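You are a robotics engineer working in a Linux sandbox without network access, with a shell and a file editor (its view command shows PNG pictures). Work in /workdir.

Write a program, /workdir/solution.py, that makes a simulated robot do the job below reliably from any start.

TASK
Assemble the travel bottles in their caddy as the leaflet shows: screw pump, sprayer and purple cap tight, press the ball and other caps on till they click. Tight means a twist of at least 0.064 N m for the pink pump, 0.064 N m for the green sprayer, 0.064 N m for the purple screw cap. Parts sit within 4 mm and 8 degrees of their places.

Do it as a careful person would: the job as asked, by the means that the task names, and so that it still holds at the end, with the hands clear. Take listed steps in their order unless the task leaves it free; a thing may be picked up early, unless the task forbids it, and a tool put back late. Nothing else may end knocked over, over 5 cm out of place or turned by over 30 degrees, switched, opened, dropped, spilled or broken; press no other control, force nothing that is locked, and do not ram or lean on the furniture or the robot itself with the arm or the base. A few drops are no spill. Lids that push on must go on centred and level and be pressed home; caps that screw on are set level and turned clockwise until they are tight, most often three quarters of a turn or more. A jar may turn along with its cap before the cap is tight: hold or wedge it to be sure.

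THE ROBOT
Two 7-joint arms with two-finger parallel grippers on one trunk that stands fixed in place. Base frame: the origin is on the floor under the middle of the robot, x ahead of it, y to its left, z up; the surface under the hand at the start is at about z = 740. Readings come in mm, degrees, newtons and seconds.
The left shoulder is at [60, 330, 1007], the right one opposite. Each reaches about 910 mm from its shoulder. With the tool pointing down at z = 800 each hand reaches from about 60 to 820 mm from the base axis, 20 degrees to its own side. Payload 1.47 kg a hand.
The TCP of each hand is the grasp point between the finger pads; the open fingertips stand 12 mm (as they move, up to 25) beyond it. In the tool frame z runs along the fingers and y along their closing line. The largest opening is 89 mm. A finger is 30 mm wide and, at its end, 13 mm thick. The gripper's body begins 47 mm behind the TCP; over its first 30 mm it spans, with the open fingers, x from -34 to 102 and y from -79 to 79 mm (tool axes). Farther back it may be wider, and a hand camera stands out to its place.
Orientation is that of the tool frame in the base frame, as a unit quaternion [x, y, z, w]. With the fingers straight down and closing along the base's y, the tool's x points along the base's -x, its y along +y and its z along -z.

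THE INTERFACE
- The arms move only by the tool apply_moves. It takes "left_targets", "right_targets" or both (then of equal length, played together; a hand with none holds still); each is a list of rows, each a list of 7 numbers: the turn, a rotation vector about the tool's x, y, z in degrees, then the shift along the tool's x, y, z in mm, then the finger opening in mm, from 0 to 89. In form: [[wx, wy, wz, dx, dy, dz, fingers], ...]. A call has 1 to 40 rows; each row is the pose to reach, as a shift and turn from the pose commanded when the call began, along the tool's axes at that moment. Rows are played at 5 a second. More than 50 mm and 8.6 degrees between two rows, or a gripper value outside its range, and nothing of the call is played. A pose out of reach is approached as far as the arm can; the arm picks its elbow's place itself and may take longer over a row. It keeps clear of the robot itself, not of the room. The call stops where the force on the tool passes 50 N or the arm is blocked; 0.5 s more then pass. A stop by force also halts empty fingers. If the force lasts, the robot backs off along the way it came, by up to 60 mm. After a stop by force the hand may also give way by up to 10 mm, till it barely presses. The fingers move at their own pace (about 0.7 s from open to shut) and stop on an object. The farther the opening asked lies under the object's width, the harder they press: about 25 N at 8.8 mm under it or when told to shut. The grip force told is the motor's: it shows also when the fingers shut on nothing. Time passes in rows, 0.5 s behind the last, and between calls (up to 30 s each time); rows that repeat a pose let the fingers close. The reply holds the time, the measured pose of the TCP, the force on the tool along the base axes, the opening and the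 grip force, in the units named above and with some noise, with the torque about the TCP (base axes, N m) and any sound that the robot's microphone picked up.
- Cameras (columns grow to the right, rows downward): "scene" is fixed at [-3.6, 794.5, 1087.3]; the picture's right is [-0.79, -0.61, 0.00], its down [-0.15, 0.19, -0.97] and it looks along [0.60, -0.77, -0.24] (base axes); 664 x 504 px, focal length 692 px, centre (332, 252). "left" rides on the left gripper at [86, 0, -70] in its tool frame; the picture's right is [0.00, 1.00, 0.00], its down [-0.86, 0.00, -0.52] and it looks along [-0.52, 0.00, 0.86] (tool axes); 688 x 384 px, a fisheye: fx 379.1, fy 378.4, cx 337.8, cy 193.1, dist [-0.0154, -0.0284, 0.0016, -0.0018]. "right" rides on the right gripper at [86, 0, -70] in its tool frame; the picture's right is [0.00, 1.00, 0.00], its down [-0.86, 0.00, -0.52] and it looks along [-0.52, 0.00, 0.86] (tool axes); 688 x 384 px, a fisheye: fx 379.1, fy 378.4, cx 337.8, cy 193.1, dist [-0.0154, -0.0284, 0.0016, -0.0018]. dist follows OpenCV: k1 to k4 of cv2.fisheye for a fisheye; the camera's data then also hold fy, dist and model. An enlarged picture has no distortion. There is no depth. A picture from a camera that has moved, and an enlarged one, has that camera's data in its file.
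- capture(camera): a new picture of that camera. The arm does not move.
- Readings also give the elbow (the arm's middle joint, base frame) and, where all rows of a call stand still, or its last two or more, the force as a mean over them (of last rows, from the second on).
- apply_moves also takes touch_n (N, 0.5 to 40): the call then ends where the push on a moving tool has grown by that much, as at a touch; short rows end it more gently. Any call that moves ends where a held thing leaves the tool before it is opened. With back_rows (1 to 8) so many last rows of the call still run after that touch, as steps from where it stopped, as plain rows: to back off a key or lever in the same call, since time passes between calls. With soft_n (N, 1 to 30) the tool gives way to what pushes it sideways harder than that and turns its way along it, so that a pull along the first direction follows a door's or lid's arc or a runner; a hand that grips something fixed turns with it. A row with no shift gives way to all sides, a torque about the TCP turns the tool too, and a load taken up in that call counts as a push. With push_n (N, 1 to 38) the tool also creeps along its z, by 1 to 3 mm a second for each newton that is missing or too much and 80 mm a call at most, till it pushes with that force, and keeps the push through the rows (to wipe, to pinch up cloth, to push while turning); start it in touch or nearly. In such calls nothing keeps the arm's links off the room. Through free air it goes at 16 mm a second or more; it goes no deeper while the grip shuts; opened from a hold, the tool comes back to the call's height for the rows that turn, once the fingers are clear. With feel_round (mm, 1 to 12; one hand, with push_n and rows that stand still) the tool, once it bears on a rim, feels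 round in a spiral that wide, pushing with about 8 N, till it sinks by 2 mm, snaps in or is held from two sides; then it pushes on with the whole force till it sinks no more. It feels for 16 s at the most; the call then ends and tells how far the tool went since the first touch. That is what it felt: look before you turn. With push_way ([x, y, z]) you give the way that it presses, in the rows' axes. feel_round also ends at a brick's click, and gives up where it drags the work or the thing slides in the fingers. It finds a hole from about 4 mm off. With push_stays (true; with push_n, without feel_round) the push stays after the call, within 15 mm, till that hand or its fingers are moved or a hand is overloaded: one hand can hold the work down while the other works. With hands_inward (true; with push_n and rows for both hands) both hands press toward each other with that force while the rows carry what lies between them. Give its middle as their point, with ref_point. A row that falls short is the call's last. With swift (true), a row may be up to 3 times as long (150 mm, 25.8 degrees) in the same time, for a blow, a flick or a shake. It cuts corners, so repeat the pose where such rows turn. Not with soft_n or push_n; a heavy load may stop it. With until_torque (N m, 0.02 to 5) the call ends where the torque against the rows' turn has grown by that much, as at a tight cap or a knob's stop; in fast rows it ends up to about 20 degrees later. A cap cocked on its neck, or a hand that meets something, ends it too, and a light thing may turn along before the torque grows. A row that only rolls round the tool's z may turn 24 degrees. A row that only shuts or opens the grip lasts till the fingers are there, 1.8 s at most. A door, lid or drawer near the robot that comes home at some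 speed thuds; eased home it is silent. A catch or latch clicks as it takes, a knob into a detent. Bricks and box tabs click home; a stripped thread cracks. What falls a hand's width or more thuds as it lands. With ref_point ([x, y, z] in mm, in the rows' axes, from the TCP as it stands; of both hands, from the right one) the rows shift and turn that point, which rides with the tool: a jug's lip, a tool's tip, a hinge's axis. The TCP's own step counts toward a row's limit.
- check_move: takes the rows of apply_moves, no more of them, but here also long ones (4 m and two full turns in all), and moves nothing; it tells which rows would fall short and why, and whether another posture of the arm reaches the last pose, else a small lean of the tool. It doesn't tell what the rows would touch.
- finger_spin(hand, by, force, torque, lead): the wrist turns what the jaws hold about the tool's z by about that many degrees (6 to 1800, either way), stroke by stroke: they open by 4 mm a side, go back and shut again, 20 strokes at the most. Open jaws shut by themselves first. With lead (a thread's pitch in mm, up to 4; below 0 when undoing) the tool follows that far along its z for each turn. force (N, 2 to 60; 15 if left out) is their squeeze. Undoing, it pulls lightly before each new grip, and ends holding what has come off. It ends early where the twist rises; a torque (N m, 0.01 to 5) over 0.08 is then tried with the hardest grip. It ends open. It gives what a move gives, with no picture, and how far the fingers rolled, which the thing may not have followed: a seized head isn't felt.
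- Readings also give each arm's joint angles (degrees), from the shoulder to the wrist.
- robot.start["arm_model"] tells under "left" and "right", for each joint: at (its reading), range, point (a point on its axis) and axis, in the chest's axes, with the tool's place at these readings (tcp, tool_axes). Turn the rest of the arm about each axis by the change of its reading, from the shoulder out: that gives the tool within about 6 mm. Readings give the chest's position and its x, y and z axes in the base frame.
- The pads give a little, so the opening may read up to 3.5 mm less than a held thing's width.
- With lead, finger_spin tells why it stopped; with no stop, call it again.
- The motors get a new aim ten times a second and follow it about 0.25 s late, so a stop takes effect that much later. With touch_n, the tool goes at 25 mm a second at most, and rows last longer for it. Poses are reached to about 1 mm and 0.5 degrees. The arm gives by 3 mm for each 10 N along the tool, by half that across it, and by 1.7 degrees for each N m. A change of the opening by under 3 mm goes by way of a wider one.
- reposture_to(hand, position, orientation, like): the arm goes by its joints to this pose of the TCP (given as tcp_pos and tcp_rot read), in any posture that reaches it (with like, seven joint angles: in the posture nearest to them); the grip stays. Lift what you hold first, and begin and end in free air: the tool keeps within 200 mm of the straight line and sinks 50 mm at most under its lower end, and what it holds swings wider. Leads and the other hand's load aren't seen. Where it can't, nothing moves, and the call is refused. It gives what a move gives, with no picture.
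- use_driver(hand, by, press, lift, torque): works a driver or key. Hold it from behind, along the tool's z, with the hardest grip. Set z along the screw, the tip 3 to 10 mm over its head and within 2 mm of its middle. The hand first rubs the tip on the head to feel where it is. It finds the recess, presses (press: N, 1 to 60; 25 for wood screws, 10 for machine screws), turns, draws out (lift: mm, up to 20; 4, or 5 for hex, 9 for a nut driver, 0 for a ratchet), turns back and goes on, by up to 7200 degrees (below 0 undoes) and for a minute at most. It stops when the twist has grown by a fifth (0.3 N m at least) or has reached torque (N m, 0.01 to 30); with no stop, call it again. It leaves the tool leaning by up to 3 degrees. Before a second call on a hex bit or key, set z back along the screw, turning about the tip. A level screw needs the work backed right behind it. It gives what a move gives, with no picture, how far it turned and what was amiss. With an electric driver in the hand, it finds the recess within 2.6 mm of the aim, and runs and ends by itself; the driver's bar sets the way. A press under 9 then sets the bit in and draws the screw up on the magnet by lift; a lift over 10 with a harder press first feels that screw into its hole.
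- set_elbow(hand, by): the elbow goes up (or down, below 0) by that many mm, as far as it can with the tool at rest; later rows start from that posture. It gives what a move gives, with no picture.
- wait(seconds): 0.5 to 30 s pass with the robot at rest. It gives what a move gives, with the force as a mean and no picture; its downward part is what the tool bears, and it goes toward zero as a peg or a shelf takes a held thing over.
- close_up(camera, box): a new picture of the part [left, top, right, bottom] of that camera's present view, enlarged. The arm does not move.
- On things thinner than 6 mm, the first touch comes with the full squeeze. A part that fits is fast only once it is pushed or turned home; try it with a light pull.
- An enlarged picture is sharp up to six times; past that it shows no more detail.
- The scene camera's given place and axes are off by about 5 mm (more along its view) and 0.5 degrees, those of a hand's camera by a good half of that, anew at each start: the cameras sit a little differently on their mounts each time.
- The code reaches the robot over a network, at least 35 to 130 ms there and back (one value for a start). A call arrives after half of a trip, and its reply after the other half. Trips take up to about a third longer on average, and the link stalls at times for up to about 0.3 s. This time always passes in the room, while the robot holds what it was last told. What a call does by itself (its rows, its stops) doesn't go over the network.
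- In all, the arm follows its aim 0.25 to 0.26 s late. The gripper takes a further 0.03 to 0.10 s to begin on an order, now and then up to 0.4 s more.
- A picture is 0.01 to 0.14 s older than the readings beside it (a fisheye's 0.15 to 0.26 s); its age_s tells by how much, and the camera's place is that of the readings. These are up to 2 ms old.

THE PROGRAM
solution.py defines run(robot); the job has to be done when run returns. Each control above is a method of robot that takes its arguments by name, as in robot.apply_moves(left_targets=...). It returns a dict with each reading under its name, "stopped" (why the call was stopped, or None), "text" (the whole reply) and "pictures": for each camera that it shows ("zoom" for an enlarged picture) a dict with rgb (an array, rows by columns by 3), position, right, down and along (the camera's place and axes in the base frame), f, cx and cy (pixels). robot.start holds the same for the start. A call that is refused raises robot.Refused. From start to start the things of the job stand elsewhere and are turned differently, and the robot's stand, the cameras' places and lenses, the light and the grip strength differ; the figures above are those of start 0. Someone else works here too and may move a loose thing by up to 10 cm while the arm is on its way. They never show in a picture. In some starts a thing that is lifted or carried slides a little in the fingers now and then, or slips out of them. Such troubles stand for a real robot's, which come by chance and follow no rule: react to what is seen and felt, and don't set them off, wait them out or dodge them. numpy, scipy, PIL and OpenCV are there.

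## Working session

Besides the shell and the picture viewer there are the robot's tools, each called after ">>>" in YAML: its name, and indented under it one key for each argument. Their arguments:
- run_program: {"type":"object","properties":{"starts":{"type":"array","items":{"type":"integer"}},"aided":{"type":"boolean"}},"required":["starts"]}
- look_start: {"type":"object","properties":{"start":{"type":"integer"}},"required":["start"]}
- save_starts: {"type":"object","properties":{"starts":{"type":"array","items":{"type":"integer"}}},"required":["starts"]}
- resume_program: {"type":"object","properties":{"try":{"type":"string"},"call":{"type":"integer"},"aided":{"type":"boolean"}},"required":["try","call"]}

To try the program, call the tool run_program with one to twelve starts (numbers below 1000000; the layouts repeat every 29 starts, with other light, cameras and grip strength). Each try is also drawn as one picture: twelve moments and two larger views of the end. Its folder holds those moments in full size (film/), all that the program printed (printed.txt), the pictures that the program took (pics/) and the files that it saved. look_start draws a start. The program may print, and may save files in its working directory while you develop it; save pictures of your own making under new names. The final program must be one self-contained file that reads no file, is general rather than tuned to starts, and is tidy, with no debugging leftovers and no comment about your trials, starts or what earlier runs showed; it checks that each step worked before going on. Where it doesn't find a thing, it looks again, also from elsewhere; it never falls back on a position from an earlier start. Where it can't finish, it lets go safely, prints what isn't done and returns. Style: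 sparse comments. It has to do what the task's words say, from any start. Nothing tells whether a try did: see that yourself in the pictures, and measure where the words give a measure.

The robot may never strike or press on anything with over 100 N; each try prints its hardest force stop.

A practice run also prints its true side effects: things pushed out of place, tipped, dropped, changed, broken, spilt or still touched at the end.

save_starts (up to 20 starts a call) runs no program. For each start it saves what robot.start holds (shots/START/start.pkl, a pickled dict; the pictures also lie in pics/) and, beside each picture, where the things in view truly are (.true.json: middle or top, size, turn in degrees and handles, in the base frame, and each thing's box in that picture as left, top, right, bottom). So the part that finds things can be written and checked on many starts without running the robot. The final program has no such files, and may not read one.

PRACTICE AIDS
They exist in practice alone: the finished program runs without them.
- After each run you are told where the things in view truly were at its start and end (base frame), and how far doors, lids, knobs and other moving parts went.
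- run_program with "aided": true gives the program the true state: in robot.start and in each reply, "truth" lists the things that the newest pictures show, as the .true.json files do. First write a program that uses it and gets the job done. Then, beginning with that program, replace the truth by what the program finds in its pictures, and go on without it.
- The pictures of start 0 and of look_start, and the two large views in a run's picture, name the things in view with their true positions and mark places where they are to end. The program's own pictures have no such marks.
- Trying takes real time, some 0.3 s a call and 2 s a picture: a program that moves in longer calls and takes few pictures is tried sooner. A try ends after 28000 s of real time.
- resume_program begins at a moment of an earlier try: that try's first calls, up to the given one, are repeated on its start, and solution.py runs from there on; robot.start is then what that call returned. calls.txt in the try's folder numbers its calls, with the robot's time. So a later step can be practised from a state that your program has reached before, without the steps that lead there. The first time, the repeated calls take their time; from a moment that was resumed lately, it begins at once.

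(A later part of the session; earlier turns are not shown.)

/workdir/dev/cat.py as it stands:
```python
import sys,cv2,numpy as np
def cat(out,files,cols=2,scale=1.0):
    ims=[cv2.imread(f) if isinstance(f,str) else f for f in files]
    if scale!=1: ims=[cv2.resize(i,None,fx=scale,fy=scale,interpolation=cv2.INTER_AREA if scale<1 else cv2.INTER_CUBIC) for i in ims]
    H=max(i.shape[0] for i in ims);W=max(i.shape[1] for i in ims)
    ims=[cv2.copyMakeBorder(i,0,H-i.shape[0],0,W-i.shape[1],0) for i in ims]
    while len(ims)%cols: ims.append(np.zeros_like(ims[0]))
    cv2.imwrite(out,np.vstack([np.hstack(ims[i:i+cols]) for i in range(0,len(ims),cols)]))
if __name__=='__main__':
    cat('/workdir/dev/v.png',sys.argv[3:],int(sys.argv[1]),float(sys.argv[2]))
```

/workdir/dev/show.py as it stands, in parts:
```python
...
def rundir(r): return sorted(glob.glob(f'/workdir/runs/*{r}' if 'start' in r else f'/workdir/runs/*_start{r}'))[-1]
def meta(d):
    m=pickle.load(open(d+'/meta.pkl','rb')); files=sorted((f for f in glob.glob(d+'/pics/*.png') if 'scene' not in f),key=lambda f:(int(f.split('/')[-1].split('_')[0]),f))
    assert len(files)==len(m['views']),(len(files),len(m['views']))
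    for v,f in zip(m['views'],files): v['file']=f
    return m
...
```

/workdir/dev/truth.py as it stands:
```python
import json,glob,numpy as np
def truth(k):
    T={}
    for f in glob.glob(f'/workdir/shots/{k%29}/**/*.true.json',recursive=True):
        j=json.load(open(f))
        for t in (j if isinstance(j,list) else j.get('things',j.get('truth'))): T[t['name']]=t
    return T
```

```bash
cd /workdir/runs/017_start62; grep -n "mount roller" log.txt; sed -n '/> mount roller/,$p' log.txt | cut -c1-230; cd /workdir/dev; python3 - <<'E'
from truth import truth
import numpy as np
N=['white bottle caddy','pink travel bottle','green travel bottle','purple travel bottle','pink pump','green sprayer','purple screw cap','green bottle cap','pink bottle cap']
for k in range(29):
    T=truth(k); b=T['blue felt board']
    s='%2d B(%d,%d,%d)'%(k,*b['centre'][:2],b['yaw'])
    for n in N:
        t=T.get(n)
        s+=' |-' if t is None else ' |%d,%d%s'%(*t['centre'][:2],(' y%d'%t['yaw'] if 'caddy' in n else ' t%d'%t['tilt'] if t['tilt'] else ''))
    print(s)
E
```

```text
425: > mount roller ball
 > mount roller ball
  > plan roller ball roller ball
   = plan (2.51,25,(left,left)) cpu 9.0
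  > examine left roller ball 
   > route right [ 260. -520. 1060.] yaw-44/lean0
    #293 r 15  t381 [ 260.1 -520.  1059.4] F [0.2 0.3 0.4] Tz 0.01 w 34.6 g 0.1 j [ 43 -75 -40 131 -43 112  55] 
   > route left [596.6 -16.8 898. ] yaw-33/lean0
    #295 l 16  t384 [595.7 -16.9 895.4] F [-0.2 -0.2  0.2] Tz 0.02 w 34.9 g 0.1 j [-114  -49  128   74   38   75  -20] 
   > route left [568.4   1.5 893.5] yaw-100/lean15
    #299 l 6  t388 [567.5   2.  891.6] F [0.9 0.  0. ] Tz 0.02 w 34.9 g 0.2 j [-107  -28  135  107   29   41  -87] 
   = examine (v297,v301) cpu 0.3
  > check_loose (v297,v301) roller ball
   fit rack [297, 301] like 0.70 moved [-0.3 -0.1  0.5] p[593.7 -92.3 748.1] tilt 0.0 az -92 ERR[-1.3 -0.3  0.1] truetilt 0
  > plan roller ball roller ball
   #302 check ['right hand would fall short: row 12, 13, 14, 15, 16, 17, 18, 19, 20 (row 12: the arm would meet the other arm; short by 25.0 mm and 3.0 degrees; no clear posture reaches the last pose from here; it does with the to
   = plan (2.55,25,(left,left)) cpu 9.9
  > take roller ball left 25
   > route left [596.4 -16.9 848.1] yaw27/lean0
    #306 l 8  t401 [595.3 -17.1 846.7] F [-0.7 -1.3 -0.3] Tz 0.0 w 24.8 g 0.0 j [-110  -55  122   78   47   72   36] 
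   > close_on left roller ball [596.4 -16.9 788.1] yaw27/lean0
    #307 l 2 {'touch_n': 4.0} t404 [596.3 -16.4 793.7] F [0.6 0.3 0.1] Tz 0.01 w 24.8 g 0.3 j [-111  -60  125   80   51   67   34] ["stopped in row 2 (left hand): the force on the tool changed by as much as was asked; the commande
    !! TROUBLE something is in the way to the roller ball
 0 B(524,142,-94) |445,234 y-1 |592,357 |703,154 t87 |410,18 |406,147 t94 |533,-2 t91 |617,186 |556,135 |410,82
 1 B(485,60,-90) |455,60 y-90 |447,377 |370,189 |318,-24 |486,-220 t90 |558,117 t90 |618,26 |581,172 |359,130
 2 B(391,128,-91) |472,387 y17 |266,236 |456,184 |324,53 |298,-74 t93 |287,-46 t106 |384,133 |214,24 |448,101
 3 B(485,10,-90) |356,-64 y-101 |667,166 t90 |518,315 |662,-16 |627,-15 t105 |645,101 t106 |331,-228 |488,-269 |325,97
 4 B(515,71,-92) |508,2 y-85 |562,248 |647,289 |695,196 |388,119 t90 |425,38 t90 |418,-32 |381,-94 |637,135
 5 B(496,-84,-92) |466,-82 y-92 |599,13 |412,165 |376,-158 |537,-257 t90 |402,-69 t90 |405,-381 t90 |617,-61 |310,-52
 6 B(597,27,-90) |482,1 y-115 |780,13 t90 |566,222 |632,338 t34 |646,-236 t118 |493,-122 t106 |604,-46 |699,64 |506,-244
 7 B(535,-40,-90) |492,-46 y-112 |401,208 |672,154 |561,220 |708,77 t105 |756,-229 t106 |709,-259 |479,-224 |361,-88 t90
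 8 B(564,2,-93) |548,29 y-154 |529,197 |464,223 |666,219 |504,-143 t90 |435,-199 t106 |370,-312 |660,137 |379,-46
 9 B(485,10,-90) |392,-62 y-17 |530,250 |538,164 |317,58 |682,91 t127 |442,-197 t90 |496,-157 |525,100 |607,34
10 B(385,60,-90) |433,300 y-64 |247,213 |247,6 |555,18 |530,225 t105 |530,-104 t90 |260,-205 |218,-130 t90 |382,-155
11 B(513,151,-91) |557,165 y-172 |393,285 |714,136 |411,148 |535,-37 t86 |395,-42 t90 |387,93 |491,-97 |412,216
12 B(531,64,-90) |401,220 y103 |631,166 |542,229 |577,334 |394,-108 t108 |797,-184 t106 |395,17 |687,164 |418,-65
13 B(390,20,-95) |368,38 y-89 |274,-121 |445,284 |298,133 |438,27 t94 |348,-230 t106 |280,44 |486,23 |333,-154
14 B(435,110,-90) |510,132 y177 |471,323 |566,296 |312,447 t90 |344,140 t105 |327,10 t106 |353,-94 |357,198 |264,-83
15 B(460,-77,-93) |569,142 y75 |356,-64 |349,97 |482,160 |309,-280 t105 |517,-413 t106 |502,-19 |479,-281 |620,-295 t90
16 B(435,-40,-90) |405,-40 y-90 |327,238 |517,-53 |526,200 |337,-266 t90 |609,-99 t106 |330,-148 |594,-272 |444,-200
17 B(535,60,-90) |614,149 y34 |563,257 |412,-2 |534,316 |579,39 t90 |397,-192 t90 |497,-122 |406,131 |422,-112
18 B(435,60,-90) |357,14 y-14 |620,166 t90 |489,228 |438,165 |574,-10 t94 |637,-198 t106 |411,-132 |514,65 |610,45
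19 B(437,-50,-89) |388,-122 y104 |331,46 |303,137 |506,149 |596,-257 t96 |550,46 t90 |253,-95 |567,-77 |429,-325
20 B(535,110,-90) |481,168 y-6 |568,258 |429,419 |371,249 |454,-18 t90 |728,239 t94 |574,90 |524,-91 |408,-3
21 B(485,-90,-90) |397,-3 y176 |381,-97 |457,123 |612,50 |460,-366 t90 |633,-174 t106 |597,-98 |318,-289 |374,-237
22 B(488,78,-92) |458,79 y-92 |632,252 |376,94 |365,325 |666,187 t94 |528,58 t90 |358,-148 |491,217 |350,5
23 B(394,106,-88) |307,226 y-18 |501,273 |588,98 t90 |493,160 |430,141 t90 |309,51 t90 |368,-98 |433,83 |297,-75
24 B(585,-90,-90) |515,-9 y98 |700,-20 |659,105 |627,20 |756,-140 t87 |458,-237 t106 |430,-79 |598,-365 |549,-300
25 B(595,-37,-90) |656,20 y175 |473,237 |582,174 |639,242 |591,95 t94 |637,-227 t90 |761,-61 t90 |424,-261 |496,-305
26 B(546,105,-92) |513,257 y-171 |453,171 |640,164 |447,-42 |549,-19 t90 |540,-141 t90 |379,-42 t90 |579,99 |546,-91
27 B(396,71,-93) |344,134 y-18 |507,151 |456,314 |419,245 |390,-93 t90 |524,-230 t106 |304,-16 |561,110 t90 |268,52
28 B(585,60,-90) |489,80 y-51 |543,219 |578,368 |559,283 |710,148 t90 |654,103 t90 |425,-39 t90 |681,-253 t90 |530,-57
```

```bash
cd /workdir/dev; python3 show.py 2 700 s62 297 301 2>&1 | tail -3; python3 - <<'E'
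import show
m=show.meta(show.rundir('017_start62'))
import cv2
from cat import cat
cat('/workdir/dev/v.png',[cv2.imread(v['file']) for v in m['views'] if v['n'] in (297,301)],2,1)
E
```

```text
    m=pickle.load(open(d+'/meta.pkl','rb')); files=sorted((f for f in glob.glob(d+'/pics/*.png') if 'scene' not in f),key=lambda f:(int(f.split('/')[-1].split('_')[0]),f))
                  ~~~~^^^^^^^^^^^^^^^^^^^^
FileNotFoundError: [Errno 2] No such file or directory: '/workdir/runs/018_start62/meta.pkl'
```

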